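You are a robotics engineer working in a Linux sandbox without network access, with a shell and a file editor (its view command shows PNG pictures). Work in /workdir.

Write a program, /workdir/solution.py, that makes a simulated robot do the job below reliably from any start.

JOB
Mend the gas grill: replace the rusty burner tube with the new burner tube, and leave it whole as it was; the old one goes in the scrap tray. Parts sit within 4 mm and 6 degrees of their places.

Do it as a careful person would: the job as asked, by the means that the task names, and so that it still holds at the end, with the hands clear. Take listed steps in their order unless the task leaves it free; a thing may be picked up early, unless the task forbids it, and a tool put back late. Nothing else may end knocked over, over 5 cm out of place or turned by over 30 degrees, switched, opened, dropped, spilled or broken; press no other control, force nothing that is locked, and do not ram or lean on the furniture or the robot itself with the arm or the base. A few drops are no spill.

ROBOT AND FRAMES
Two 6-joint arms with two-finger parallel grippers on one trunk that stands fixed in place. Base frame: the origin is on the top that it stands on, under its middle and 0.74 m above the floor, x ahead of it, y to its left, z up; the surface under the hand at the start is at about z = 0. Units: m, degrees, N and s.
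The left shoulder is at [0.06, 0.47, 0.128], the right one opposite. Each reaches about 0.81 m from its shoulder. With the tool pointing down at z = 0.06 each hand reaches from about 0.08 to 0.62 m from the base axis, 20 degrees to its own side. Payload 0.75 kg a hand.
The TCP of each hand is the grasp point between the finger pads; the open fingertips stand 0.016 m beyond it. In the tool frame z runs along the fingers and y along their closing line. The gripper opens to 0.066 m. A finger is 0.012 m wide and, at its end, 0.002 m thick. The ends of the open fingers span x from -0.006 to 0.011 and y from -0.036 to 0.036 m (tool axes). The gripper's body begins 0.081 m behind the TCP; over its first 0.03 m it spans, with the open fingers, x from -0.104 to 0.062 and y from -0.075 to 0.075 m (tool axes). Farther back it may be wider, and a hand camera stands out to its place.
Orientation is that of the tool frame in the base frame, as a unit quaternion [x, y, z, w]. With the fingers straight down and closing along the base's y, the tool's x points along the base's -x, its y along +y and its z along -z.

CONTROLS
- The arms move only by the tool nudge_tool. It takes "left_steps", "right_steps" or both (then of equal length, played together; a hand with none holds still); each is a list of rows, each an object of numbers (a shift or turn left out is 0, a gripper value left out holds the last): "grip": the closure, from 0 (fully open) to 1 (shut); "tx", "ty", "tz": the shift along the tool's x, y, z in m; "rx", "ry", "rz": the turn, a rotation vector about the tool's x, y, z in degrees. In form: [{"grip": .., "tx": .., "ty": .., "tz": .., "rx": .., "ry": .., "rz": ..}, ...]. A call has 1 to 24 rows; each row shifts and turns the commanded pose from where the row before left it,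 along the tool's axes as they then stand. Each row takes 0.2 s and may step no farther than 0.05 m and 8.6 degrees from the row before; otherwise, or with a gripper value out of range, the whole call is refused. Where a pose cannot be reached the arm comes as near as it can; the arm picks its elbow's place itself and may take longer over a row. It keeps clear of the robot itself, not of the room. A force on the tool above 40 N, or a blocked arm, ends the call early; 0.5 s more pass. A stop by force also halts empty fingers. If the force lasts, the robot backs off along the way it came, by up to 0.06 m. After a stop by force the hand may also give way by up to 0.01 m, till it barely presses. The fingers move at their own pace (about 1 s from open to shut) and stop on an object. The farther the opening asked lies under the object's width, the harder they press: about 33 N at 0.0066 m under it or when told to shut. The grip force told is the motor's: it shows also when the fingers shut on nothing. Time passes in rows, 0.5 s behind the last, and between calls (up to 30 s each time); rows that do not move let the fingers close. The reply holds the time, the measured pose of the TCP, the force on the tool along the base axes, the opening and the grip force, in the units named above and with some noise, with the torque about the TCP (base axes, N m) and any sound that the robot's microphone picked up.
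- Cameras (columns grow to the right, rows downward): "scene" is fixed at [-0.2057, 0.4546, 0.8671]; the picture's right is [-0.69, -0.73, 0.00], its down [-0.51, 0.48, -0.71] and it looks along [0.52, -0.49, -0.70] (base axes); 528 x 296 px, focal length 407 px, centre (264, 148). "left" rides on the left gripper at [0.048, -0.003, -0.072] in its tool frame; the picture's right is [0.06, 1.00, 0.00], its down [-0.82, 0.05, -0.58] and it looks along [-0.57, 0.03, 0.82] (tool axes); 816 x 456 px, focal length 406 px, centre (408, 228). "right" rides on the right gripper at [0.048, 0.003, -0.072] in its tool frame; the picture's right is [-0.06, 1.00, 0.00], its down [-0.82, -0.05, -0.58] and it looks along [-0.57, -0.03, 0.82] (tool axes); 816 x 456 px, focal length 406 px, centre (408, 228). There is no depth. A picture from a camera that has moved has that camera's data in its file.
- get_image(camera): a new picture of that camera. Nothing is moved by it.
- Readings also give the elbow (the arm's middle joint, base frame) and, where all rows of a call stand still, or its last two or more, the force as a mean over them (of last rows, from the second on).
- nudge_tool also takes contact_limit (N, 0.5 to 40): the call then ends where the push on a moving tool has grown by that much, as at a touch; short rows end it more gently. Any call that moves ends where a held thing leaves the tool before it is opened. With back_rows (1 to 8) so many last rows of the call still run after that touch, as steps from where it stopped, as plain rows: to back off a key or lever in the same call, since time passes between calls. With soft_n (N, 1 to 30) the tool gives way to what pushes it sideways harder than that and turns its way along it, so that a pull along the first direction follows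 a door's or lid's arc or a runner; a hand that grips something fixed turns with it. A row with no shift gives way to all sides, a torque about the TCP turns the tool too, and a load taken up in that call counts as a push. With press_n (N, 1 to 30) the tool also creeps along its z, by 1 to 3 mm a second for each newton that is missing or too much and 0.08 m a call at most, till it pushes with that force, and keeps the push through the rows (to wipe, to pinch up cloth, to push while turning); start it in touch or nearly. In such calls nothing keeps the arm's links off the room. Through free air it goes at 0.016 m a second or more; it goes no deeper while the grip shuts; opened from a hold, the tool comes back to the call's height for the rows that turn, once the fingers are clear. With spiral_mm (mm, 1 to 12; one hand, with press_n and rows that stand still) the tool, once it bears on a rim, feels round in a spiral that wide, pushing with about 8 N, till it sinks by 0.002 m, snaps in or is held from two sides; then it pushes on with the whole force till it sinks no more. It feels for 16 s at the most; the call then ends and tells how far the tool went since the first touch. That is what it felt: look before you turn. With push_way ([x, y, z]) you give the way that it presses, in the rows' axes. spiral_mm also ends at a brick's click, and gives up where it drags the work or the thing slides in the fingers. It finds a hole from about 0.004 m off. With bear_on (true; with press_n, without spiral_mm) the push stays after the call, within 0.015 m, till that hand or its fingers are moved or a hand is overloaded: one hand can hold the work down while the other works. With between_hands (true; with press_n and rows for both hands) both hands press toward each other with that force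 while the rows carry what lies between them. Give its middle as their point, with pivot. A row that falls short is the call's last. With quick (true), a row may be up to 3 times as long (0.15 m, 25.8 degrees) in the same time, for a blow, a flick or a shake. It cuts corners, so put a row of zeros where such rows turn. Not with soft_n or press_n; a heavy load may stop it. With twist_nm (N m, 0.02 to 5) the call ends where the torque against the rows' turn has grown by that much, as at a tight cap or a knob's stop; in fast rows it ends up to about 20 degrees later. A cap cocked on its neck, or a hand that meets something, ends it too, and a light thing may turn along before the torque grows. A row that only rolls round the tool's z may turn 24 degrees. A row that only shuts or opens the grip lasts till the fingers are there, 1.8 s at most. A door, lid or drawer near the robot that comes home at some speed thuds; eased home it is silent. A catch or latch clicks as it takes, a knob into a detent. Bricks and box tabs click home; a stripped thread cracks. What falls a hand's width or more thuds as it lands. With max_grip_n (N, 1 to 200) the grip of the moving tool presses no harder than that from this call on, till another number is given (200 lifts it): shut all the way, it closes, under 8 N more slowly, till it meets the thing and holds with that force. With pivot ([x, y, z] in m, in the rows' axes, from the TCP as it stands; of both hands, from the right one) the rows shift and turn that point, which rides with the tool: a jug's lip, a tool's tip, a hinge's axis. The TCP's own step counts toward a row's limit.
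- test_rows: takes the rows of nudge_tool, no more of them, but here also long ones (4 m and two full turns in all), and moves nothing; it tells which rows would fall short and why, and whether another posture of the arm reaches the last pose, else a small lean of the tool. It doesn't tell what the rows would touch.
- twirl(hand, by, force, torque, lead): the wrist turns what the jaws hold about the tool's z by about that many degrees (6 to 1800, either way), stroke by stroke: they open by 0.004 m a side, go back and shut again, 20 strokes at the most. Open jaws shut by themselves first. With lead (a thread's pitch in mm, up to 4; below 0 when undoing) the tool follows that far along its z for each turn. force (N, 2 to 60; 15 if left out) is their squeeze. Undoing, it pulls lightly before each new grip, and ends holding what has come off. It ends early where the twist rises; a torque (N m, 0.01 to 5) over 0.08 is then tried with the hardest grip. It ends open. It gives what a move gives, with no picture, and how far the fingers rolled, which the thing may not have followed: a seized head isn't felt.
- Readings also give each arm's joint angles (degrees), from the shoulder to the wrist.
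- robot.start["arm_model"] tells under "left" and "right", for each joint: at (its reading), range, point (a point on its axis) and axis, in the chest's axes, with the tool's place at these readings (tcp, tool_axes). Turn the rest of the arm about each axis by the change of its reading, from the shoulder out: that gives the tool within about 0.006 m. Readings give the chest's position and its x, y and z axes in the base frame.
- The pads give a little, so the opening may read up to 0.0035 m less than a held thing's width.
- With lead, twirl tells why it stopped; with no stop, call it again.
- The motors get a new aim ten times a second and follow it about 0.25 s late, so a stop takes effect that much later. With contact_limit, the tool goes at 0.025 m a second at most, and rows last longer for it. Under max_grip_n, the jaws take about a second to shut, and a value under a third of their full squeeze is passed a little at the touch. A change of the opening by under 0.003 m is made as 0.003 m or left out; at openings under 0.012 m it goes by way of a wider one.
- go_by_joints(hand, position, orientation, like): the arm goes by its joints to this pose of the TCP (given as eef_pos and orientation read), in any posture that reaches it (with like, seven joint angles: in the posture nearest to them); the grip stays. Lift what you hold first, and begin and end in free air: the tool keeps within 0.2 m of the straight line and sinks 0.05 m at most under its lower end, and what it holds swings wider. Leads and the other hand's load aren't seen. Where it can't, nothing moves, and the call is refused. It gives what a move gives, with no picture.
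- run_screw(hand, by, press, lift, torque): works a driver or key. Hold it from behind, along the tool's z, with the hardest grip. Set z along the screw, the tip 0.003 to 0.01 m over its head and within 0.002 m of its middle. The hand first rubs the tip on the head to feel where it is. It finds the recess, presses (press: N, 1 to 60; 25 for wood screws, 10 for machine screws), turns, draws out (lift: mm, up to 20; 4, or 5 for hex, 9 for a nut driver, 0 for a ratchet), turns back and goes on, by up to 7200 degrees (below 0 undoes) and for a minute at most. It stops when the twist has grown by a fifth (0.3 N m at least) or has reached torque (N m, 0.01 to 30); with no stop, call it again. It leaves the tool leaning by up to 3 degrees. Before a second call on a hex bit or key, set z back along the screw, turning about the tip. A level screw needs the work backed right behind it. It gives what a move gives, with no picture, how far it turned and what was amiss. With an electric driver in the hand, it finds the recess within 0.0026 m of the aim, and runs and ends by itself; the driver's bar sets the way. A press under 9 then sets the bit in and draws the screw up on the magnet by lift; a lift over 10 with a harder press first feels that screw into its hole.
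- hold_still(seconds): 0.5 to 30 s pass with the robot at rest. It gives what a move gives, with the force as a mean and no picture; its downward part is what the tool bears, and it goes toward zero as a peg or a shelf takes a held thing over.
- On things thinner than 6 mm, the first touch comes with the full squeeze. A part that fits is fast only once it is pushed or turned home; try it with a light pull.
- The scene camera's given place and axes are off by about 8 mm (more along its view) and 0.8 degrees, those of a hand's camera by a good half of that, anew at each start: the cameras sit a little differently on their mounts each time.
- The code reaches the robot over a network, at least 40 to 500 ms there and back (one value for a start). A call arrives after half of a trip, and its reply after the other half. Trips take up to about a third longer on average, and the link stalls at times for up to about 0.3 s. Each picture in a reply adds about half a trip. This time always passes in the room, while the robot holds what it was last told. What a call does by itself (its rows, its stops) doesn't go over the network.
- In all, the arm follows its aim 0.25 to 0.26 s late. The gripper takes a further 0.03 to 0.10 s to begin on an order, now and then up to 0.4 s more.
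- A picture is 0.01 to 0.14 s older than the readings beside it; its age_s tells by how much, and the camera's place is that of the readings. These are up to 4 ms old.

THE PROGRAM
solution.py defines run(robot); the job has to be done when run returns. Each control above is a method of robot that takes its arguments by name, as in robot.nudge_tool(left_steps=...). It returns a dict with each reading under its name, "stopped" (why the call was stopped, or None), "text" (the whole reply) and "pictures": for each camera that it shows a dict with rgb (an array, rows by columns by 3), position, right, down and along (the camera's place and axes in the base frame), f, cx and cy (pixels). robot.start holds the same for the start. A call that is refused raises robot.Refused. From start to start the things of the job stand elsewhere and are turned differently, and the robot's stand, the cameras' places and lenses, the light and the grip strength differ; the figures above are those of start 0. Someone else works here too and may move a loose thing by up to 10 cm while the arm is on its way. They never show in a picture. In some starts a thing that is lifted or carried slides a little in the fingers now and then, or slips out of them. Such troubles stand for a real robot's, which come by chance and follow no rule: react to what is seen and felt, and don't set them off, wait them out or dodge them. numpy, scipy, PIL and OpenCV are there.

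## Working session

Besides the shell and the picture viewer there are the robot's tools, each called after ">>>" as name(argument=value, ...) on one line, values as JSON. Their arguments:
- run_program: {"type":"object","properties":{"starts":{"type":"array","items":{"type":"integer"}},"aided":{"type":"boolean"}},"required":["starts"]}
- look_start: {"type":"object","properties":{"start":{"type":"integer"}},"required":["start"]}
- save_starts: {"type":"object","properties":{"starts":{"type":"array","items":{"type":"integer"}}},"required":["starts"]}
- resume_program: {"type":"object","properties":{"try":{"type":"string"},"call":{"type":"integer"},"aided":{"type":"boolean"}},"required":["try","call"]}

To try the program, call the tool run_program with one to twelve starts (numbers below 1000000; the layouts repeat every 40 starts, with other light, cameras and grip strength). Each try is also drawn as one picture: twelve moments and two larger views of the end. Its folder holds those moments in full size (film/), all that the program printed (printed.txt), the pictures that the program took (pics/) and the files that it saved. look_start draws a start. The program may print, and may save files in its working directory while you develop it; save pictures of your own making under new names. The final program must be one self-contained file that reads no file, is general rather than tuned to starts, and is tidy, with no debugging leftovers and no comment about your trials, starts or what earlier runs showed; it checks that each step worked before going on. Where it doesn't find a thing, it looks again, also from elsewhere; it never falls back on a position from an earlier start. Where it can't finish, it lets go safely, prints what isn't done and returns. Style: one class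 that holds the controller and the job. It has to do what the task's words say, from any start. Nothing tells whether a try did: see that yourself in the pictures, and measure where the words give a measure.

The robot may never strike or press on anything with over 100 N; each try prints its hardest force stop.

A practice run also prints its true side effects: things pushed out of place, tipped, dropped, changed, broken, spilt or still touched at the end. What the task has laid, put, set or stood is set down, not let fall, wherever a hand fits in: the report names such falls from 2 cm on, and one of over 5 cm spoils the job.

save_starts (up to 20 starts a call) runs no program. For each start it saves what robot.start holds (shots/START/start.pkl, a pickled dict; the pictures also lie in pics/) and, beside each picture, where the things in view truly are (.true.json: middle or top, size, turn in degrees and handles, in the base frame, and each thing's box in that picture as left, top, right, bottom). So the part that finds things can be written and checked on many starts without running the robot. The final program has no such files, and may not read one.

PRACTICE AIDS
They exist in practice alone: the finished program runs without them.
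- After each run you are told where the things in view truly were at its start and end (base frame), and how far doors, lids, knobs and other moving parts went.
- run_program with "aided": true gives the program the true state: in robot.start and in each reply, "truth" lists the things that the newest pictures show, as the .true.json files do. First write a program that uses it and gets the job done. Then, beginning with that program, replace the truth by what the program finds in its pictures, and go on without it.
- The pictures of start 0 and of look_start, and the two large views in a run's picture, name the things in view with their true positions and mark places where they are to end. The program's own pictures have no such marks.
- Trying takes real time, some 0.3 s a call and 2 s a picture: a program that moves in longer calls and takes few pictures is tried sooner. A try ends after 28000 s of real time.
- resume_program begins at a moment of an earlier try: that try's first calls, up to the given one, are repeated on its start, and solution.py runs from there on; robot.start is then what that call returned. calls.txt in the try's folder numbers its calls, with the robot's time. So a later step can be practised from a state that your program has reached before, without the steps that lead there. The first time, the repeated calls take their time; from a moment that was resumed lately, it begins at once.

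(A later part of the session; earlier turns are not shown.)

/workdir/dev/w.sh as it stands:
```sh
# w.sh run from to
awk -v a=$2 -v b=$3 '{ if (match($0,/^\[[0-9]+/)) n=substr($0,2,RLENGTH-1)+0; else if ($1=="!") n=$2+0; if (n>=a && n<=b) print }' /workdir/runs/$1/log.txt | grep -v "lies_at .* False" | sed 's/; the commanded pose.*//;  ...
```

```bash
cd /workdir; tail -5 dev/d2.txt; tail -1 runs/039_start136/log.txt | sed -E 's/![0-9]+:hardest press of base, t, //g'; grep -m2 "hardest press" runs/039_start136/log.txt; bash dev/w.sh 039_start136 235 390 190 | grep -v -E "settle|hardest press" | tail -52
```

```text
140:53 rusty tube False 51s err 70 tilt 0/51 roll 0
142:23 grate True 22s err 10 tilt 41/41 roll 0
143:23 grate True 17s err 6 tilt 3/2 roll 0
149:23 grate True 20s err 2 tilt 39/39 roll 0
149:31 heat shield True 24s err 2 tilt 19/19 roll 0
FAIL Stuck('the new tube cannot be set down') calls 384 views 81 t 939.9 real 1365 cpu 253 | !143:stopped in row 14 (left , !145:stopped in row 5 (left h, !147:left hand out of reach, , 147:UPSET, !150:left hand out of reach, , 161:loc hea, 161:roll0, 176:drag hea, 182:roll0, !203:stopped in row 13 (left , !204:the left wrist leant on , !205:stopped in row 6 (left h, !206:the left wrist leant on , 207:UPSET, !210:left hand out of reach, , 221:loc hea, 221:roll0, 268:turn new, !274:stopped in row 20 (right, 287:loc new, !300:stopped in row 16 (right, 313:loc new, 313:troll180, 343:troll179, 362:turn new, !366:stopped in row 16 (right, 367:retreat new, !368:right hand out of reach,, !369:right hand out of reach,, 369:retreat new, !370:right hand out of reach,, !371:right hand out of reach,, !372:right hand out of reach,, 372:retreat new, !373:right hand out of reach,, !374:right hand out of reach,, !375:right hand out of reach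,, 375:retreat new, !376:right hand out of reach,, !377:right hand out of reach,, !378:right hand out of reach,, !381:right hand out of reach,, !383:heard: thud, !384:hardest press of base, t
   ! 143 nudge_tool stopped in row 14 (left hand): the arm was blocked (hand on something outside); the commanded pose is now the measured one ['the left wrist leant on something, up to 46 N', 'hardest press of base, trunk or arm so far: 45 N', 'stopped in row 14 (left hand): the arm was blocked (hand on something outside); the commanded pose is now the measured one']
   ! 144 nudge_tool None ['hardest press of base, trunk or arm so far: 45 N']
[316 v69] recognise new tube True 0.97/118 (0.366 -0.513 -0.001 yaw -101 tilt 1.2) roll 180 [ 0.8 0.8 0.9 -0.4 0. -0.1] TRUE err [7.8 2. 0. ] yaw 0 tilt 179
[319 v70] recognise new tube True 0.91/113 (0.365 -0.514 -0.001 yaw -101 tilt 1.0) roll 180 [ 1.2 -0.2 0.5 0.2 0. -0.1] TRUE err [7.4 0.9 0.5] yaw 0 tilt 179
[323 v70] grip True 0.91/113 op 0.0207
[324 v71] in hand 0.93/58 op 0.0207 slide [ 0.9 -0.6 1. 0.2 0.4 -0.1] skew 0.0 at (0.364 -0.514 0.000 yaw -101 tilt 0.9) F [-0.8 -0.6 4. ] TRUE err [6.4 0.4 1.1] yaw 0 tilt 179
[327 v72] in hand 0.87/54 op 0.0207 slide [-0.1 0.1 -0.2 0.2 0.2 -0. ] skew 0.0 at (0.358 -0.514 0.143 yaw -101 tilt 0.5) F [ 0.4 -0.2 -3.6] TRUE err [ 6.5 -0.8 0.8] yaw -0 tilt 179
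[332 v73] in hand 0.93/59 op 0.0207 slide [-0. 0. -0.2 -0.2 0. 0.1] skew 0.0 at (0.143 -0.223 0.140 yaw 75 tilt 2.0) F [-0.8 -2. -2.6] TRUE err [ 0.4 -1.9 -0.6] yaw -0 tilt 178
[335 v74] in hand 0.74/46 op 0.0207 slide [-0. -0.3 0.1 0.2 0.2 0. ] skew 0.0 at (0.134 -0.217 0.018 yaw 75 tilt 0.6) F [ 1.3 0.4 -0.4] TRUE err [ 2.4 -1.8 -0.5] yaw 0 tilt 179
[337 v74] touch miss(grill axes) [-0.2 0.6 -0.5] [0.3 0. 0.2] F [1.1 0.1 1. ]
[338 v74] touch miss(grill axes) [ 0.1 -0.1 0. ] [-0. -0. 0.1] F [ 1. 0.3 -0.8]
[343 v75] recognise new tube True 0.97/120 (0.134 -0.219 -0.002 yaw 76 tilt 1.3) roll 179 [ 0.7 2. -0.6 -1. -0.1 0.6] TRUE err [ 0.6 -1. -1. ] yaw 1 tilt 179
[343 v75] PLAN new tube upright -> upright right 4.6 (-90 p0 r-24 y0) (0.375 -0.520 0.000 yaw 90 tilt 0.0)
[348 v76] recognise new tube True 0.97/84 (0.137 -0.220 -0.002 yaw 75 tilt 0.5) roll 180 [ 0.1 -2.8 -0. 1.8 0. -0.3] TRUE err [ 3.7 -1.7 -1. ] yaw 0 tilt 179
[351 v77] recognise new tube True 0.96/84 (0.137 -0.220 -0.001 yaw 75 tilt 0.3) roll 180 [-0.3 -0.1 1. -0.8 -0. -0.3] TRUE err [ 3.6 -2. -0. ] yaw 0 tilt 179
[355 v77] grip True 0.96/84 op 0.0209
[356 v78] in hand 0.94/68 op 0.0209 slide [ 0.6 0.8 0.2 -0.5 -0.1 0.1] skew 0.0 at (0.136 -0.220 -0.001 yaw 75 tilt 0.8) F [0.8 0.3 5. ] TRUE err [ 2.7 -1.7 -0. ] yaw 0 tilt 179
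[360 v79] in hand 0.93/67 op 0.0209 slide [-0.2 0. -0.3 -0.2 0.1 0.1] skew 0.0 at (0.140 -0.221 0.142 yaw 75 tilt 0.7) F [ 0.5 0.1 -3.3] TRUE err [ 1.6 -1.7 0.3] yaw 0 tilt 179
[364 v80] in hand 0.93/67 op 0.0207 slide [-0.4 0.2 0. -0.1 0. 0.3] skew 0.0 at (0.376 -0.520 0.147 yaw 90 tilt 1.7) F [ 0.3 -0.2 0.4] TRUE err [ 3.6 -1.4 -1. ] yaw -3 tilt 108
 ! 366 nudge_tool stopped in row 16 (right hand): the force on the tool passed its limit at 49 N (the readings are from after the stop)
[367 v80] RETREAT new tube 33.7 (0.375 -0.505 0.000 yaw -75 tilt 0.0)
 ! 368 nudge_tool None ['right hand out of reach, approached as far as the arm can: row 12 (row 12: joint 5 at its end (1 is at the shoulder); short by 0.002 m and 4.0 degrees)', 'hardest pr
 ! 369 nudge_tool None ['right hand out of reach, approached as far as the arm can: row 7 (row 7: joint 5 at its end (1 is at the shoulder); short by 0.001 m and 3.0 degrees)', 'hardest pres
[369 v80] RETREAT new tube 31.7 (0.075 -0.190 0.000 yaw -15 tilt 0.0)
 ! 370 nudge_tool None ['right hand out of reach, approached as far as the arm can: row 2 (row 2: joint 5 at its end (1 is at the shoulder); short by 0.008 m and 1.0 degrees)', 'hardest pres
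 ! 371 nudge_tool None ['right hand out of reach, approached as far as the arm can: row 2 (row 2: joint 5 at its end (1 is at the shoulder); short by 0.007 m and 1.0 degrees)', 'hardest pres
 ! 372 nudge_tool None ['right hand out of reach, approached as far as the arm can: row 3 (row 3: joint 5 at its end (1 is at the shoulder); short by 0.008 m and 0.0 degrees)', 'hardest pres
[372 v80] RETREAT new tube 33.1 (0.240 -0.190 0.000 yaw -90 tilt 0.0)
 ! 373 nudge_tool None ['right hand out of reach, approached as far as the arm can: row 2 (row 2: joint 5 at its end (1 is at the shoulder); short by 0.004 m and 1.0 degrees)', 'hardest pres
 ! 374 nudge_tool None ['right hand out of reach, approached as far as the arm can: row 4 (row 4: joint 5 at its end (1 is at the shoulder); short by 0.004 m and 2.0 degrees)', 'hardest pres
 ! 375 nudge_tool None ['right hand out of reach, approached as far as the arm can: row 3 (row 3: joint 5 at its end (1 is at the shoulder); short by 0.008 m and 0.0 degrees)', 'hardest pres
[375 v80] RETREAT new tube 33.5 (0.390 -0.640 0.000 yaw 90 tilt 0.0)
Traceback (most recent call last):
 File "solution.py", line 2095, in run
 try: x.mend(); end='DONE'
 ~~~~~~^^
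 File "solution.py", line 2151, in mend
 p.way=s.plan(p,UPRIGHT); s.move(p)
 ~~~~~~^^^
 File "solution.py", line 1927, in move
 self.put(part)
 ~~~~~~~~^^^^^^
 File "solution.py", line 2113, in put
 if not s.upset: return super().put(p)
 ~~~~~~~~~~~^^^
 File "solution.py", line 1904, in put
 raise Stuck(f"the {part.name} cannot be set down")
<run_path>.Stuck: the new tube cannot be set down

 ! 376 nudge_tool None ['right hand out of reach, approached as far as the arm can: row 2 (row 2: joint 5 at its end (1 is at the shoulder); short by 0.008 m and 0.0 degrees)', 'hardest pres
 ! 377 nudge_tool None ['right hand out of reach, approached as far as the arm can: row 2 (row 2: joint 5 at its end (1 is at the shoulder); short by 0.007 m and 0.0 degrees)', 'hardest pres
 ! 378 nudge_tool None ['right hand out of reach, approached as far as the arm can: row 1 (row 1: joint 5 at its end (1 is at the shoulder); short by 0.021 m and 1.0 degrees)', 'hardest pres
[379 v80] touch miss(grill axes) [ 0.2 -0.2 0.1] [-0. 0. 0.] F [-2.2 0.7 -2.2]
 ! 381 nudge_tool None ['right hand out of reach, approached as far as the arm can: row 1 (row 1: joint 5 at its end (1 is at the shoulder); short by 0.031 m and 0.0 degrees)', 'hardest pres
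```

```bash
cd /workdir; ls; ls src dev; wc -l src/*.py dev/final_033.py
```

```text
dev
pics
runs
shots
solution.py
src
start0
dev:
Ts005.pkl
a.png
an1.py
b.png
b.sh
bench.pkl
bm.py
bm2.py
bm3.py
bodyb.pkl
c1.py
c2.py
crop.py
d1.py
d2.pkl
d2.py
d2.txt
d2old.txt
d3.py
d4.py
dc.py
devtail.py
dv.py
e1.py
e10.py
e2.py
e3.py
e4.py
e5.py
e6.py
e7.py
e8.py
e9.py
ed.py
explib.py
f1.py
f2.py
f3.py
f4.py
f5.py
f6.py
f7.py
f8.py
final_033.py
g1.py
g1v.py
g2.py
g3.py
gcases.pkl
kin0.py
l1.py
lm.py
m0.png
m12.png
m24.png
m36.png
mk.py
mont.py
nv.py
o0.txt
o1.py
o1.txt
o2.py
old.py
p1.py
p2.py
p3.py
p4.py
p5.py
p6.py
p7.py
p8.py
p8new.txt
r1.py
r2.py
r3.py
reach.py
s1.py
s2.py
s3.py
src_033
sv.py
t1.py
t10.py
t11.py
t12.py
t13.py
t2.py
t3.py
t4.py
t5.py
t6.py
t7.py
t8.py
t9.py
tab.py
tab.txt
tab2.py
top.py
tubep.pkl
vis0.py
vis1.py
w.sh
x1.py
x2.py
x3.py
x3a.py
x4.py
x5.py
x6.py
z1.py
z2.py

src:
00_head.py
10_vision.py
20_models.py
25_plan.py
30_control.py
35_find.py
40_choose.py
45_job.py
50_run.py
   133 src/00_head.py
   310 src/10_vision.py
   435 src/20_models.py
   247 src/25_plan.py
   267 src/30_control.py
   143 src/35_find.py
   135 src/40_choose.py
   311 src/45_job.py
     9 src/50_run.py
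  1775 dev/final_033.py
  3765 total
```

```bash
cd /workdir; for f in $(ls src/*.py | head -3); do echo "#### $f"; cat $f; done
```

```text
#### src/00_head.py
"""Replace the rusty burner tube of a gas grill with two arms and their hand cameras.

Poses are 4 x 4 matrices in the base frame, lengths are metres, angles are degrees.
"""
from contextlib import suppress
from itertools import product
from types import SimpleNamespace

import cv2
import numpy as np
from numpy.linalg import inv, norm
from scipy.optimize import least_squares
from scipy.spatial.transform import Rotation


# ---------------------------------------------------------------- geometry

def shift(x=0.0, y=0.0, z=0.0):
    """A translation; the arguments may be arrays."""
    x, y, z = np.broadcast_arrays(x, y, z)
    pose = np.tile(np.eye(4), x.shape + (1, 1))
    pose[..., :3, 3] = np.stack([x, y, z], -1)
    return pose


def turn(axis, angle):
    """A rotation about "x", "y" or "z"; the angle may be an array."""
    angle = np.radians(angle)
    i, j = {"x": (1, 2), "y": (2, 0), "z": (0, 1)}[axis]
    pose = np.tile(np.eye(4), np.shape(angle) + (1, 1))
    pose[..., i, i] = pose[..., j, j] = np.cos(angle)
    pose[..., j, i] = np.sin(angle)
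    pose[..., i, j] = -np.sin(angle)
    return pose


def from_vector(v):
    """The pose with translation v[:3] and rotation vector v[3:] in radians."""
    pose = shift(*v[:3])
    pose[:3, :3] = cv2.Rodrigues(np.array(v[3:], float))[0]
    return pose


def to_vector(pose):
    return np.r_[pose[:3, 3], Rotation.from_matrix(pose[:3, :3]).as_rotvec()]


def apply(pose, points):
    return points @ np.swapaxes(pose[..., :3, :3], -1, -2) + pose[..., None, :3, 3]


def gap(a, b):
    """Distance and angle between two poses."""
    v = to_vector(inv(a) @ b)
    return norm(v[:3]), np.degrees(norm(v[3:]))


def wrapped(angle):
    return (angle + 180) % 360 - 180


def yaw_of(pose):
    return np.degrees(np.arctan2(pose[1, 0], pose[0, 0]))


def flat(x, y, yaw, z=0.0):
    return shift(x, y, z) @ turn("z", yaw)


def flattened(pose):
    """The pose laid flat on the table."""
    return flat(*pose[:2, 3], yaw_of(pose))


def raised(pose, dz):
    return shift(z=dz) @ pose


def pointing_down(yaw, pitch=0.0, roll=0.0):
    """Tool axes that face the direction yaw; pitch swings the fingertips forward."""
    return turn("z", yaw) @ turn("x", roll) @ turn("y", 180 - pitch)


# ---------------------------------------------------------------- the arms

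SIDES = {"left": 1, "right": -1}
SHOULDER = np.array([0.06, 0.47, 0.128])
UPPER_ARM = (0.05955, 0.3)
FOREARM = 0.3
WRIST_TO_TCP = 0.2
JOINT_LOW = np.array([-170, -100, 24.5, -120, 12, -170])
JOINT_HIGH = np.array([170, 67, 165, 120, 123, 170])
USUAL_PLAY = np.array([0.18, 0.8, 0.38, 0.13, 0.14, 0.12])
FULL_OPENING = 0.066


def make_arm(name):
    """An arm: offset is how far its joints truly stand from their readings, eye its camera's mount."""
    return SimpleNamespace(
        name=name, side=SIDES[name], shoulder=SHOULDER * (1, SIDES[name], 1), offset=np.zeros(6),
        stated_eye=None, eye=None, lead=np.zeros(6), play=USUAL_PLAY.copy(),
        doubt=np.array([np.diag([play, 0.3 * play]) ** 2 for play in USUAL_PLAY]))


def forward(arm, q):
    """Pose of the TCP for joint angles q[..., 6]."""
    q = np.moveaxis(np.asarray(q, float), -1, 0)
    return (shift(*arm.shoulder) @ turn("z", -q[0]) @ turn("y", q[1])
            @ shift(UPPER_ARM[0], 0, UPPER_ARM[1]) @ turn("y", q[2]) @ shift(z=FOREARM)
            @ turn("z", -q[3]) @ turn("y", q[4]) @ turn("z", -q[5]) @ shift(z=WRIST_TO_TCP))


def inverse(arm, pose):
    """Elbow-up joint angles for TCP poses; out of reach, the elbow comes out straight."""
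    wrist = pose[..., :3, 3] - WRIST_TO_TCP * pose[..., :3, 2] - arm.shoulder
    waist = -np.arctan2(wrist[..., 1], wrist[..., 0])
    upper, crank = np.hypot(*UPPER_ARM), np.arctan2(*UPPER_ARM)
    bend = np.arccos(np.clip(((wrist ** 2).sum(-1) - upper ** 2 - FOREARM ** 2)
                             / (2 * upper * FOREARM), -1, 1))
    lean = (np.arctan2(np.hypot(wrist[..., 0], wrist[..., 1]), wrist[..., 2])
            - np.arctan2(FOREARM * np.sin(bend), upper + FOREARM * np.cos(bend)))
    m = turn("y", -np.degrees(lean + bend)) @ turn("z", np.degrees(waist)) @ pose
    return np.degrees(np.stack([
        waist, lean - crank, bend + crank, -np.arctan2(m[..., 1, 2], m[..., 0, 2]),
        np.arccos(np.clip(m[..., 2, 2], -1, 1)), -np.arctan2(m[..., 2, 1], -m[..., 2, 0])], -1))


def read_pose(reply, arm):
    pose = shift(*reply[arm.name + "_eef_pos"])
    pose[:3, :3] = Rotation.from_quat(reply[arm.name + "_orientation"]).as_matrix()
    return pose


#### src/10_vision.py
# ---------------------------------------------------------------- seeing edges

GREY, RED, YELLOW, EITHER, STEEL, RUST = range(6)
POINT, TANGENT, BRIGHT, FACING = (slice(i, i + 3) for i in (0, 3, 6, 9))
RADIUS, CHANNEL = 12, 13


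def edge(a, b, bright, count, channel=GREY, radius=0.0, facing=(0, 0, 0)):
    """Samples of a straight edge; bright points to the side with more of the channel.

    With a radius it is one flank of a bright round bar whose axis runs from a to b.
    With facing, it shows only to a camera on that side.
    """
    a, b = np.array(a, float), np.array(b, float)
    points = a + np.outer((np.arange(count) + 0.5) / count, b - a)
    rest = np.r_[(b - a) / norm(b - a), bright, facing, radius, channel]
    return np.c_[points, np.tile(rest, (count, 1))]


def bar(a, b, radius, count, channel=GREY, facing=(0, 0, 0)):
    return np.vstack([edge(a, b, (0, 0, 0), count, channel, s * radius, facing) for s in (-1, 1)])


def spot(centre, u, v, count, channel=GREY):
    """Samples round a dark ellipse with the half axes u and v."""
    angles = np.arange(count) * 2 * np.pi / count
    rays = np.outer(np.cos(angles), u) + np.outer(np.sin(angles), v)
    sides = np.outer(-np.sin(angles), u) + np.outer(np.cos(angles), v)
    normal = np.cross(u, v)
    return np.vstack([edge(centre + ray - side, centre + ray + side, ray, 1, channel,
                           facing=normal / norm(normal)) for ray, side in zip(rays, sides)])


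def moved(model, pose):
    """The model at a pose, or at each of many poses in a row."""
    model = np.tile(model, pose.shape[:-2] + (1, 1))
    model[..., POINT] = apply(pose, model[..., POINT])
    for column in (TANGENT, BRIGHT, FACING):
        model[..., column] = model[..., column] @ np.swapaxes(pose[..., :3, :3], -1, -2)
    return model.reshape(-1, model.shape[-1])


def gradients(rgb, blur):
    """For grey, red and yellow, the gradient of a measure that hardly depends on the light."""
    r, g, b = np.moveaxis(cv2.GaussianBlur(rgb.astype(np.float32), (0, 0), blur), -1, 0)
    grey = (r + g + b) / 3
    channels = (60 * np.log(grey + 25), 120 * (r - (g + b) / 2) / (grey + 60),
                100 * ((r + g) / 2 - b) / (grey + 60))
    return [np.dstack([cv2.Sobel(c, cv2.CV_32F, 1, 0), cv2.Sobel(c, cv2.CV_32F, 0, 1)]) / 8
            for c in channels]


def make_view(picture):
    axes = Rotation.from_matrix(np.c_[picture["right"], picture["down"], picture["along"]])
    pose = shift(*picture["position"])
    pose[:3, :3] = axes.as_matrix()
    rgb = np.ascontiguousarray(picture["rgb"])
    return SimpleNamespace(rgb=rgb, pose=pose, f=picture["f"], slopes=gradients(rgb, 0.6),
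                           centre=np.array([picture["cx"], picture["cy"]]) - 0.5,
                           hidden=np.zeros(rgb.shape[:2], np.uint8), tint=np.ones(3))


def pixels(view, points):
    """Where points in the camera's frame show in its picture."""
    depth = points[..., 2:]
    return np.where(depth > 0.015, view.f * points[..., :2] / np.maximum(depth, 0.015)
                    + view.centre, -1000.0)


def sample(image, uv, outside=0, mode=cv2.INTER_LINEAR):
    return cv2.remap(image, uv.astype(np.float32), None, mode, borderValue=outside)


def hide(view, points, margin=4):
    """Mark the convex outline of points in the base frame as hidden from the view."""
    points = apply(inv(view.pose), points)
    points[:, 2] = np.maximum(points[:, 2], 0.016)
    outline = cv2.convexHull(pixels(view, points).astype(np.int32))
    cv2.fillConvexPoly(view.hidden, outline, 1)
    cv2.polylines(view.hidden, [outline], True, 1, 2 * margin)


def outline_in(view, model, pose):
    """Points in the camera's frame, their normals in the picture and whether they face it."""
    model = moved(model, inv(view.pose) @ pose)
    points, radius = model[:, POINT], model[:, RADIUS]
    across = np.cross(model[:, TANGENT], points)
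    across /= norm(across, axis=1, keepdims=True) + 1e-12
    side = np.where(radius != 0, -np.sign(radius), np.sign((across * model[:, BRIGHT]).sum(1)))
    normals = across[:, :2] / (norm(across[:, :2], axis=1, keepdims=True) + 1e-12)
    facing = -(model[:, FACING] * points).sum(1) / norm(points, axis=1)
    shows = (facing > 0.3) | ~model[:, FACING].any(1)
    return points + across * radius[:, None], normals * side[:, None], shows


def match_edges(view, model, pose, reach):
    """Look along each sample's normal, reach pixels either way, for the edge it stands for."""
    points, normals, shows = outline_in(view, model, pose)
    uv = pixels(view, points)
    steps = np.arange(-reach - 0.5, reach + 0.6, 0.5)
    rays = uv[:, None] + normals[:, None] * steps[:, None]
    strength = np.zeros(rays.shape[:2])
    for channel in np.unique(model[:, CHANNEL]).astype(int):
        rows = model[:, CHANNEL] == channel
        nx, ny = normals[rows].T[:, :, None]
        for source in ((GREY, RED) if channel == EITHER else (channel,)):
            gx, gy = np.moveaxis(sample(view.slopes[source], rays[rows], 0, cv2.INTER_CUBIC), -1, 0)
            along = np.abs(gx * nx + gy * ny) if channel == EITHER else gx * nx + gy * ny
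            strength[rows] += np.maximum(along - np.abs(gx * ny - gy * nx), 0)
    hidden = sample(view.hidden, rays, 1, cv2.INTER_NEAREST) > 0
    strength[hidden] = 0
    before, here, after = strength[:, :-2], strength[:, 1:-1], strength[:, 2:]
    peaks = (here >= before) & (here > after) & (here > 1.5)
    merit = peaks * np.sqrt(here) * np.exp(-0.85 * (steps[1:-1] / reach) ** 2)
    best = np.arange(len(uv)), merit.argmax(1)
    curve = np.minimum(before[best] - 2 * here[best] + after[best], -1e-6)
    offset = steps[1:-1][best[1]] + 0.25 * (before[best] - after[best]) / curve
    shows &= ~hidden[:, len(steps) // 2]
    return uv + normals * offset[:, None], normals, shows & (merit[best] > 0), shows


def fit(view, model, pose, frame, sigma, reaches, start=np.zeros(6)):
    """Move the model onto the picture's edges.

    The pose may change by about sigma (metres, degrees) along and round the axes of frame.
    """
    sigma = np.r_[sigma[:3], np.radians(sigma[3:])]
    v, local = start * sigma, inv(frame) @ pose
    hits, shows = np.zeros(0), np.zeros(1)
    for reach in reaches:
        found, normals, good, shows = match_edges(view, model, frame @ from_vector(v) @ local, reach)
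        if good.sum() < 6:
            hits = np.zeros(0)
            break
        found, normals, used = found[good], normals[good], model[good]
        scale = max(0.8, reach / 4)
        axes = inv(view.pose) @ frame
        for _ in range(3):
            points = outline_in(view, used, frame @ from_vector(v) @ local)[0]
            miss = ((pixels(view, points) - found) * normals).sum(1)
            pull = np.c_[normals, -(normals * points[:, :2]).sum(1) / points[:, 2]]
            pull = (pull * view.f / points[:, 2:]) @ axes[:3, :3]
            slope = np.c_[pull, np.cross(apply(inv(axes), points) - v[:3], pull)]
            weight = 1 / (1 + (miss / scale) ** 2) / (2 * scale) ** 2
            normal = (slope.T * weight) @ slope + np.diag(sigma ** -2)
            v = v - np.linalg.solve(normal, (slope.T * weight) @ miss + v / sigma ** 2)
        hits = np.exp(-0.5 * (miss / 1.2) ** 2)
    return SimpleNamespace(pose=frame @ from_vector(v) @ local, hits=hits.sum(),
                           share=hits.sum() / max(shows.sum(), 20),
                           merit=hits.sum() - 0.3 * shows.sum() - 0.5 * norm(v / sigma) ** 2)


def best_fit(view, model, pose, frame, sigma, reaches, tries):
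    """The best of several fits, begun from scattered poses."""
    starts = np.random.default_rng(0).normal(size=(tries, 6)) * (np.arange(tries) > 0)[:, None]
    return max((fit(view, model, pose, frame, sigma, reaches, s) for s in starts),
               key=lambda result: result.merit)


def top_view(view, centre, half, z, cell):
    """The picture drawn onto the level z round centre, and which cells it really shows."""
    ticks = np.arange(-round(half / cell), round(half / cell) + 1) * cell
    x, y = np.meshgrid(centre[0] + ticks, centre[1] + ticks)
    uv = pixels(view, apply(inv(view.pose), np.dstack([x, y, np.full_like(x, z)])))
    distance = norm(view.pose[:3, 3] - (centre[0], centre[1], z))
    smooth = cv2.GaussianBlur(view.rgb, (0, 0), max(0.3, 0.35 * cell * view.f / distance))
    return sample(smooth, uv), sample(view.hidden, uv, 1, cv2.INTER_NEAREST) == 0


def is_rust(view, rgb):
    r, g, b = np.moveaxis((rgb + 8.0) / view.tint, -1, 0)
    return (r > 1.3 * g) & (r < 2.4 * g) & (g > 1.1 * b) & (g < 1.8 * b) & (rgb.min(-1) < 180)


def is_yellow(view, rgb):
    r, g, b = np.moveaxis((rgb + 8.0) / view.tint, -1, 0)
    return (g > 1.5 * b) & (r < 1.6 * g)


def steel_tone(view, rgb):
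    """A measure that is high for what is bright and without colour."""
    levels = np.log((rgb + 8.0) / view.tint)
    return 2 * levels.min(-1) - levels.max(-1)


def stripes(view, rgb, channel, normal, cell):
    """How much each cell of a top view lies on a stripe of steel or rust as wide as a tube."""
    tone = is_rust(view, rgb) if channel == RUST else steel_tone(view, rgb)
    tone = cv2.GaussianBlur(tone.astype(np.float32), (0, 0), 0.004 / cell)
    step = np.round(normal * 0.024 / cell).astype(int)
    rise = np.maximum(tone - np.maximum(np.roll(tone, step, (1, 0)), np.roll(tone, -step, (1, 0))), 0)
    return rise / (rise + 0.15) - 0.2


def borders(slopes, channel, normal, slack):
    """How much each cell of a top view lies within slack cells of an edge with that normal."""
    (nx, ny), total = normal, 0
    for source in ((GREY, RED) if channel == EITHER else (channel,)):
        gx, gy = np.moveaxis(slopes[source], -1, 0)
        along = np.abs(gx * nx + gy * ny) if channel == EITHER else gx * nx + gy * ny
        total = total + np.maximum(along - 1.5 * np.abs(gx * ny - gy * nx), 0)
    total = cv2.dilate((total / (total + 3)).astype(np.float32), np.ones((2 * slack + 1,) * 2))
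    return total - cv2.blur(total, (15, 15)) / 2 - 0.1


def responses(view, rgb, shown, model, cell, slack):
    """For each channel of the model and 16 directions of a normal, how well each cell suits them."""
    shown = cv2.erode(shown.astype(np.uint8), np.ones((2 * slack + 3,) * 2)).astype(np.float32)
    slopes, maps = gradients(rgb, 0.5), np.zeros((RUST + 1, 16) + shown.shape, np.float32)
    for channel, k in product(np.unique(model[:, CHANNEL]).astype(int), range(16)):
< truncated lines 346-598 >
... * abs(y))
        for facing, pitch, y in product((90, -90), (0, 7, 14, 21), (-0.012, 0, 0.012))])


def plate_grip():
    """Through two windows of the shield, on the plate between them; this needs no room at its sides."""
    return make_grip(0.04, 0.028, [
        (shift(z=0.024) @ pointing_down(facing, pitch, roll) @ shift(-0.003, 0, -0.009),
         5 + (pitch / 45) ** 2 + (roll / 8) ** 2)
        for facing, pitch, roll in product((0, 180), range(-50, 51, 10), (-8, 0, 8))], seats=False)


def eave_grip(roll):
    """Round the upper rail and the slope beside it, of a shield that has rolled over."""
    side = -np.sign(wrapped(roll))
    eave = rolled(roll) @ shift(0.0281 * side, 0, 0.012) @ turn("y", 140 * side) @ shift(0.004 * side)
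    return make_grip(0.024, 0.006, [
        (eave @ shift(z=-0.009) @ pointing_down(facing, pitch) @ inv(PADS), (pitch / 35) ** 2)
        for facing, pitch in product((90, -90), (-8, 0, 8, 16))], seats=False)


def tube_grip():
    leans = [(0, 0), (0, 4), (0, 8), (0, 16), (0, 24), (0, 32), (0, 38), (7, 0), (7, 5), (7, 11), (7, 16),
             (7, 24), (14, 0), (14, 3), (15, 8), (15, 16), (15, 32), (18, 0), (28, 0), (28, 7), (28, 16)]
    return make_grip(0.03, 0.0205, [
        (shift(0, y, 0.013) @ pointing_down(facing, pitch, signed) @ shift(z=-(roll / 480) ** 2) @ inv(PADS),
         (pitch / 35) ** 2 + (roll / 12) ** 2 + 60 * abs(y))
        for (pitch, roll), facing, y in product(leans, (90, -90), (-0.008, 0, 0.008))
        for signed in sorted({-roll, roll})])


def make_tray():
    return SimpleNamespace(name="scrap tray", edges=tray_edges(), rough=tray_edges(), period=0, tips=180,
                           size=(0.06, 0.14, 0.028), turns=(0, 180), rests=(0,), pose=None, roll=0,
                           seen=False)


def make_part(grip, **facts):
    """A part of the grill.

    seat is its pose in the grill, and up to entry above that it can touch what guides it there.
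    Where something could catch it on the way up, it halts at the heights of stages.
    Its pattern repeats along y with period. It is scanned for as rough where it lies level, and as
    sketch where it may have tumbled; solids are boxes that hide what lies behind it.

    Between two looks it may move in the fingers by about creep; the hand makes up for a turn of up
    to leeway round each of its axes. To drag it, a grasp may be shifted by one of its handles.

    A part that has rolled by more than tips keeps a level pose, and roll is how far it is turned
    from that; rests are the rolls at which it lies still. To right it, it is turned back by
    righting and set down; then for each of its nudges the fingers open so far and move so far aside.
    """
    part = SimpleNamespace(**grip, **facts, pose=None, roll=0, seen=False, held=None, untouched=True,
                           failures=[])
    part.corners = box_corners(part.size)
    part.rough = facts.get("rough", part.edges[::2])
    part.sketch = facts.get("sketch", part.rough)
    part.solids = facts.get("solids", [part.corners])
    part.outline = np.array(list(product((-1, 0, 1), np.linspace(-1, 1, 9), [0]))) * part.size
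    return part


def make_grate():
    solids = ([box_corners((0.08, 0.0025, 0.005)) + (0, k * 0.022, 0.013) for k in range(-5, 6)]
              + [box_corners((0.003, 0.114, 0.006)) + (s * 0.077, 0, 0.012) for s in (-1, 1)])
    return make_part(bar_grip(0.012), name="grate", edges=grate_edges(fine=True), rough=grate_edges()[::2],
                     size=(0.08, 0.114, 0.018), solids=solids, tips=180, rests=(0,),
                     seat=shift(HALF_PITCH, 0, 0.107), entry=0.021, offcentre=0, stages=(),
                     period=0.022, turns=(0, 180), rolls=(-5, 0, 5),
                     creep=(0.0002, 0.001, 0.0015, 1.5, 1.5, 1), leeway=(6, 4, 10),
                     handles=list(product((-0.045, 0, 0.045), (-0.066, 0, 0.066))))


def make_shield():
    edges, underside = shield_edges(), shield_underside()
    return make_part(rail_grip(), name="heat shield", edges=edges, underside=underside,
                     sketch=np.vstack([edges, underside[underside[:, 2] == 0]]), size=(0.028, 0.113, 0.026),
                     tips=65, rests=(0, 153, -153), righting=48, nudges=((0.016, 0.028), (0.034, 0.062)),
                     seat=shift(HALF_PITCH, 0, 0.075), entry=0.016, offcentre=0, stages=(),
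                     period=0.0492, turns=(0, 180), rolls=(-6, 0, 6),
                     creep=(0.001, 0.0015, 0.0015, 1.5, 2, 1), leeway=(6, 3, 10),
                     handles=list(product([0], 0.0492 * np.arange(-2, 3))))


def make_tube(name, colour):
    rough = np.vstack([edge((0, -0.107, 0.015), (0, 0.107, 0.015), (1, 0, 0), 40, colour),
                       tube_flanks(GREY if colour == STEEL else EITHER)])
    edges = tube_edges()
    return make_part(tube_grip(), name=name, edges=edges, rough=rough, size=(0.014, 0.11, 0.026),
                     sketch=np.vstack([rough[::3], edges[edges[:, CHANNEL] == EITHER][::8]]),
                     tips=45, rests=(0, 98, -98, 180), righting=66, nudges=((0.03, 0.007),),
                     seat=shift(HALF_PITCH, 0.004, 0.046), entry=0.024, offcentre=0.004, stages=(0.01, 0.03),
                     period=0.008, turns=(0,), rolls=range(-45, 46, 15),
                     creep=(0.001, 0.0015, 0.0015, 1.5, 2, 1), leeway=(6, 1.5, 10),
                     handles=list(product([0], (-0.06, -0.03, 0, 0.03, 0.055))))


def rustiness(view, tube):
    """For points on the back of a tube at that pose, whether they show the colour of rust."""
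    back = np.array(list(product(np.linspace(-0.008, 0.008, 9), np.linspace(-0.1, 0.07, 170), [0.02])))
    return is_rust(view, colours_at(view, apply(tube, back)))


def gleam(view, tube):
    """For points along a tube at that level pose, whether it outshines what lies on either side."""
    points = np.array(list(product((-0.017, 0, 0.017), np.linspace(-0.1, 0.07, 35), [0.013])))
    uv = pixels(view, apply(inv(view.pose) @ tube, points)).reshape(3, -1, 2)
    left, back, right = steel_tone(view, sample(view.rgb, uv))
    return (back > np.maximum(left, right) + 0.1)[~sample(view.hidden, uv, 1, cv2.INTER_NEAREST).any(0)]


def yellowness(view, tray):
    floor = np.array(list(product(np.linspace(-0.04, 0.04, 9), np.linspace(-0.12, 0.12, 25), [0.004])))
    return is_yellow(view, colours_at(view, apply(tray, floor)))


def share_of(flags):
    return flags.sum() / max(len(flags), 1)


def guess_poses(view, thing, z, centre, half, rolls):
    """Poses up to half from centre at which a thing that rests at about height z may show.

    A tube is found as a line first, which off the table may slope. It is then tried along that
    line, either way round and with each of the rolls.
    """
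    poses = scan(view, thing.rough, z, centre, half, np.arange(0, 180, 2.5), 12)
    if len(thing.turns) > 1:
        return poses[:4]
    sigma = (0.003, 0.001, 0.006, 3.5, 0.3, 3) if z else (0.003, 0.001, 0.0005, 0.3, 0.3, 3)
    fits = [best_fit(view, tube_flanks(EITHER), pose, pose, sigma, reaches_for(view, pose, 0.005), 3)
            for pose in poses]
    lines = []
    for result in sorted(fits, key=lambda r: -r.merit):
        if all((np.abs(inv(line) @ result.pose)[(0, 1, 0), (3, 3, 1)] > (0.004, 0.03, 0.05)).any()
               for line in lines):
            lines.append(result.pose)
    slides = (shift(y=np.arange(-5, 6) * thing.period)[:, None] @ turn("z", (0, 180))).reshape(-1, 4, 4)
    return [max((fit(view, thing.edges, pose, pose, (0.002, 0.003, 0.002, 1, 2, 1),
                     reaches_for(view, pose, 0.003)[::2]) for pose in line @ slides @ rolled(roll)),
                key=lambda r: r.merit).pose for line, roll in product(lines[:4], rolls)]


def possible(grill, part, poses):
    """Whether the part could lie at poses: not in the table, the grill's base or its closed half."""
    x, y, z = np.moveaxis(apply(inv(grill) @ poses, part.outline + (0, 0, part.size[2] / 2)), -1, 0)
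    within = (np.abs(x) < RIM[0] - 0.005) & (np.abs(y) < RIM[1] - 0.005)
    return (z < np.where(within, np.where(x < -0.04, 0.12, 0.034), -0.004)).mean(-1) < 0.2


def guess_tumbled(views, grill, part, near):
    """Poses, at any height and slope, at which a part that fell from near may show in all the views."""
    rng, middle = np.random.default_rng(0), shift(z=part.size[2] / 2)
    poses = scattered(shift(z=rng.uniform(0.01, 0.135, 80000)) @ flattened(near),
                      (0.045, 0.045, 0, 15, 24, 22), rng) @ turn("y", rng.choice(part.rests, 80000))
    model = moved(part.sketch[np.linspace(0, len(part.sketch) - 1, 54).astype(int)], inv(middle))
    poses = climb(views, model, poses, lambda p: possible(grill, part, p @ inv(middle)), rng) @ inv(middle)
    return [*poses, *(poses @ rolled(180) if len(part.rests) > 1 else ())]


def roll_of(pose):
    return np.degrees(np.arctan2(-pose[..., 2, 0], pose[..., 2, 2]))


def levelled(thing, pose):
    """For the true pose of a thing, the pose to handle it by and its roll."""
    roll = (roll_of(pose) + 135) % 360 - 135
    return (pose, 0) if abs(roll_of(pose)) <= thing.tips else (pose @ rolled(-roll), roll)


def note_pose(thing, pose):
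    """Keep the true pose at which a thing has been seen."""
    if thing.pose is not None:
        pose = alike(thing, pose, thing.pose @ rolled(thing.roll))
    thing.pose, thing.roll = levelled(thing, pose)


def resting(thing):
    """The roll to which a thing tips when it is let go on a level top."""
    return min(thing.rests, key=lambda rest: abs(wrapped(rest - thing.roll)))


def sag(part, turned):
    """How far the part reaches below its level pose when it is turned from that."""
    return max(-apply(turned, part.corners)[:, 2].min(), 0)


def edges_of(thing, pose):
    return getattr(thing, "underside", thing.edges) if pose[2, 2] < 0 else thing.edges


def track(view, thing, pose, frame, sigma, trusted=False):
    """Fit a thing near pose, also one step of its pattern to either side.

    A trusted pose is not given up for such a step as long as it suits the picture.
    """
    edges = edges_of(thing, pose)
    if trusted:
        first = best_fit(view, edges, pose, frame, sigma, reaches_for(view, pose, 0.002), 4)
        if first.share > 0.6 and abs((inv(pose) @ first.pose)[1, 3]) < 0.0025:
            return first
    first = best_fit(view, edges, pose, frame, sigma, reaches_for(view, pose, 2.5 * max(sigma[:3])), 6)
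    if not thing.period or first.share < 0.3:
        return first
    results = [fit(view, edges, first.pose @ shift(y=k * thing.period), frame, sigma, (3, 2))
               for k in (-1, 0, 1)]
    return max(results, key=lambda r: r.merit - 3 * norm(r.pose[:3, 3] - pose[:3, 3]) / thing.period)


def track_in_hand(view, part):
    """The pose of a held part, or None; it may have slid, swung or rolled between the pads."""
    pose, pads = view.tool @ part.held, view.tool @ PADS
    edges = moved(edges_of(part, rolled(part.roll)), rolled(part.roll))
    edges[~edges[:, FACING].any(1), CHANNEL] = EITHER
    part = SimpleNamespace(**{**vars(part), "edges": edges})
    frame = pose.copy()
    frame[:3, 3] = pads[:3, 3]
    result = track(view, part, pose, frame, part.creep, trusted=True)
    if result.share < 0.7 or result.hits < 45:
        along = "x" if abs(part.held[0, 0]) > 0.5 else "y"
        starts = [raised(pads, -slide) @ turn("y", swing) @ inv(pads) @ frame @ turn(along, roll)
                  @ inv(frame) @ pose for slide, swing, roll in product(
                      (-0.003, 0, 0.004, 0.009), (-30, -20, -12, -6, 0, 6, 12, 20, 30), part.rolls)]
        wide = np.multiply(part.creep, (1, 1, 1.3, 2, 2, 1))
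        results = [fit(view, edges[::2], start, start @ inv(pose) @ frame, wide, (16, 9, 5, 3))
                   for start in starts]
        results = [track(view, part, r.pose, r.pose @ inv(pose) @ frame, wide)
                   for r in sorted(results, key=lambda r: -r.merit)[:4]]
        result = max([result] + results, key=lambda r: r.merit)
    return result.pose if result.share > 0.52 and result.hits > 45 else None


def hold(part, held):
    """Note how a part lies in the fingers, and work out the grasp to place it by.

    That is the true grasp, but turned no farther from the planned one than the part's leeway;
    skew is the angle that is left over. The grasp aloft is higher by as much as the part droops.
    """
    turned = np.degrees(to_vector(inv(part.way.grasp @ held))[3:])
    excess = turned - np.clip(turned, np.negative(part.leeway), part.leeway)
    pads = shift(*(inv(held) @ PADS)[:3, 3])
    rest = pads @ from_vector(np.r_[0, 0, 0, -np.radians(excess)]) @ inv(pads)
    part.held, part.grasp, part.skew = held, rest @ inv(held), norm(excess)
    part.aloft = raised(part.grasp, sag(part, rest @ rolled(part.roll)))


def alike(thing, pose, other):
    """Of the poses that look the same for a thing, the one that is turned most like other."""
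    return min((pose @ turn("z", yaw) for yaw in thing.turns), key=lambda p: gap(p, other)[1])


def expected(thing, pose, within=(0.006, 4)):
    """Whether pose is about where the thing was last known to be."""
    last = None if thing.pose is None else thing.pose @ rolled(thing.roll)
    return last is not None and np.less(gap(alike(thing, pose, last), last), within).all()


def sits(part, goal, height, level=0.009):
    """Whether every corner of the part is that near to where it is at goal."""
    miss = apply(alike(part, part.pose, goal), part.corners) - apply(goal, part.corners)
    return np.abs(miss[:, 2]).max() < height and norm(miss[:, :2], axis=1).max() < level


OTHER_HALF = np.vstack([rim_edges(), moved(grate_edges(), shift(-HALF_PITCH, 0, 0.107))])
WHOLE_GRILL = np.vstack([OTHER_HALF, moved(grate_edges(), shift(HALF_PITCH, 0, 0.107))])
GRILL_BOXES = ((0.173, 0.123, 0.128), (0.206, 0.055, 0.11), (0.16, 0.136, 0.1), (0.1, 0.156, 0.09))
ROBOT_BOXES = [(shift(x=-0.1), (0.115, 0.025, 1)), (shift(), (0.045, 0.045, 0.09))] + [
    (flat(SHOULDER[0], side * SHOULDER[1], yaw), (0.11, 0.05, 1))
    for side, yaw in product((1, -1), (0, 45, 90, 135))]


def sight_grill(view, model, near):
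    """The pose of the grill in a hand's picture, or None; the camera's pose may be degrees off."""
    poses = scan(view, model[::3], 0, near[:2, 3], 0.2, yaw_of(near) + np.arange(-90, 90, 3), 3, 0.004)
    results = []
    for pose in [near] + poses:
        rough = best_fit(view, rim_edges(), pose, raised(pose, RIM[2]),
                         (0.015, 0.015, 0.015, 4, 4, 3), (40, 25, 15, 8), 3)
        results.append(best_fit(view, model, rough.pose, rough.pose @ shift(z=RIM[2]),
                                (0.003, 0.003, 0.003, 1, 1, 0.7), (8, 5, 3, 3), 4))
    result = max(results, key=lambda r: r.merit)
    return result.pose if result.share > 0.6 and result.hits > len(model) / 4 else None
```

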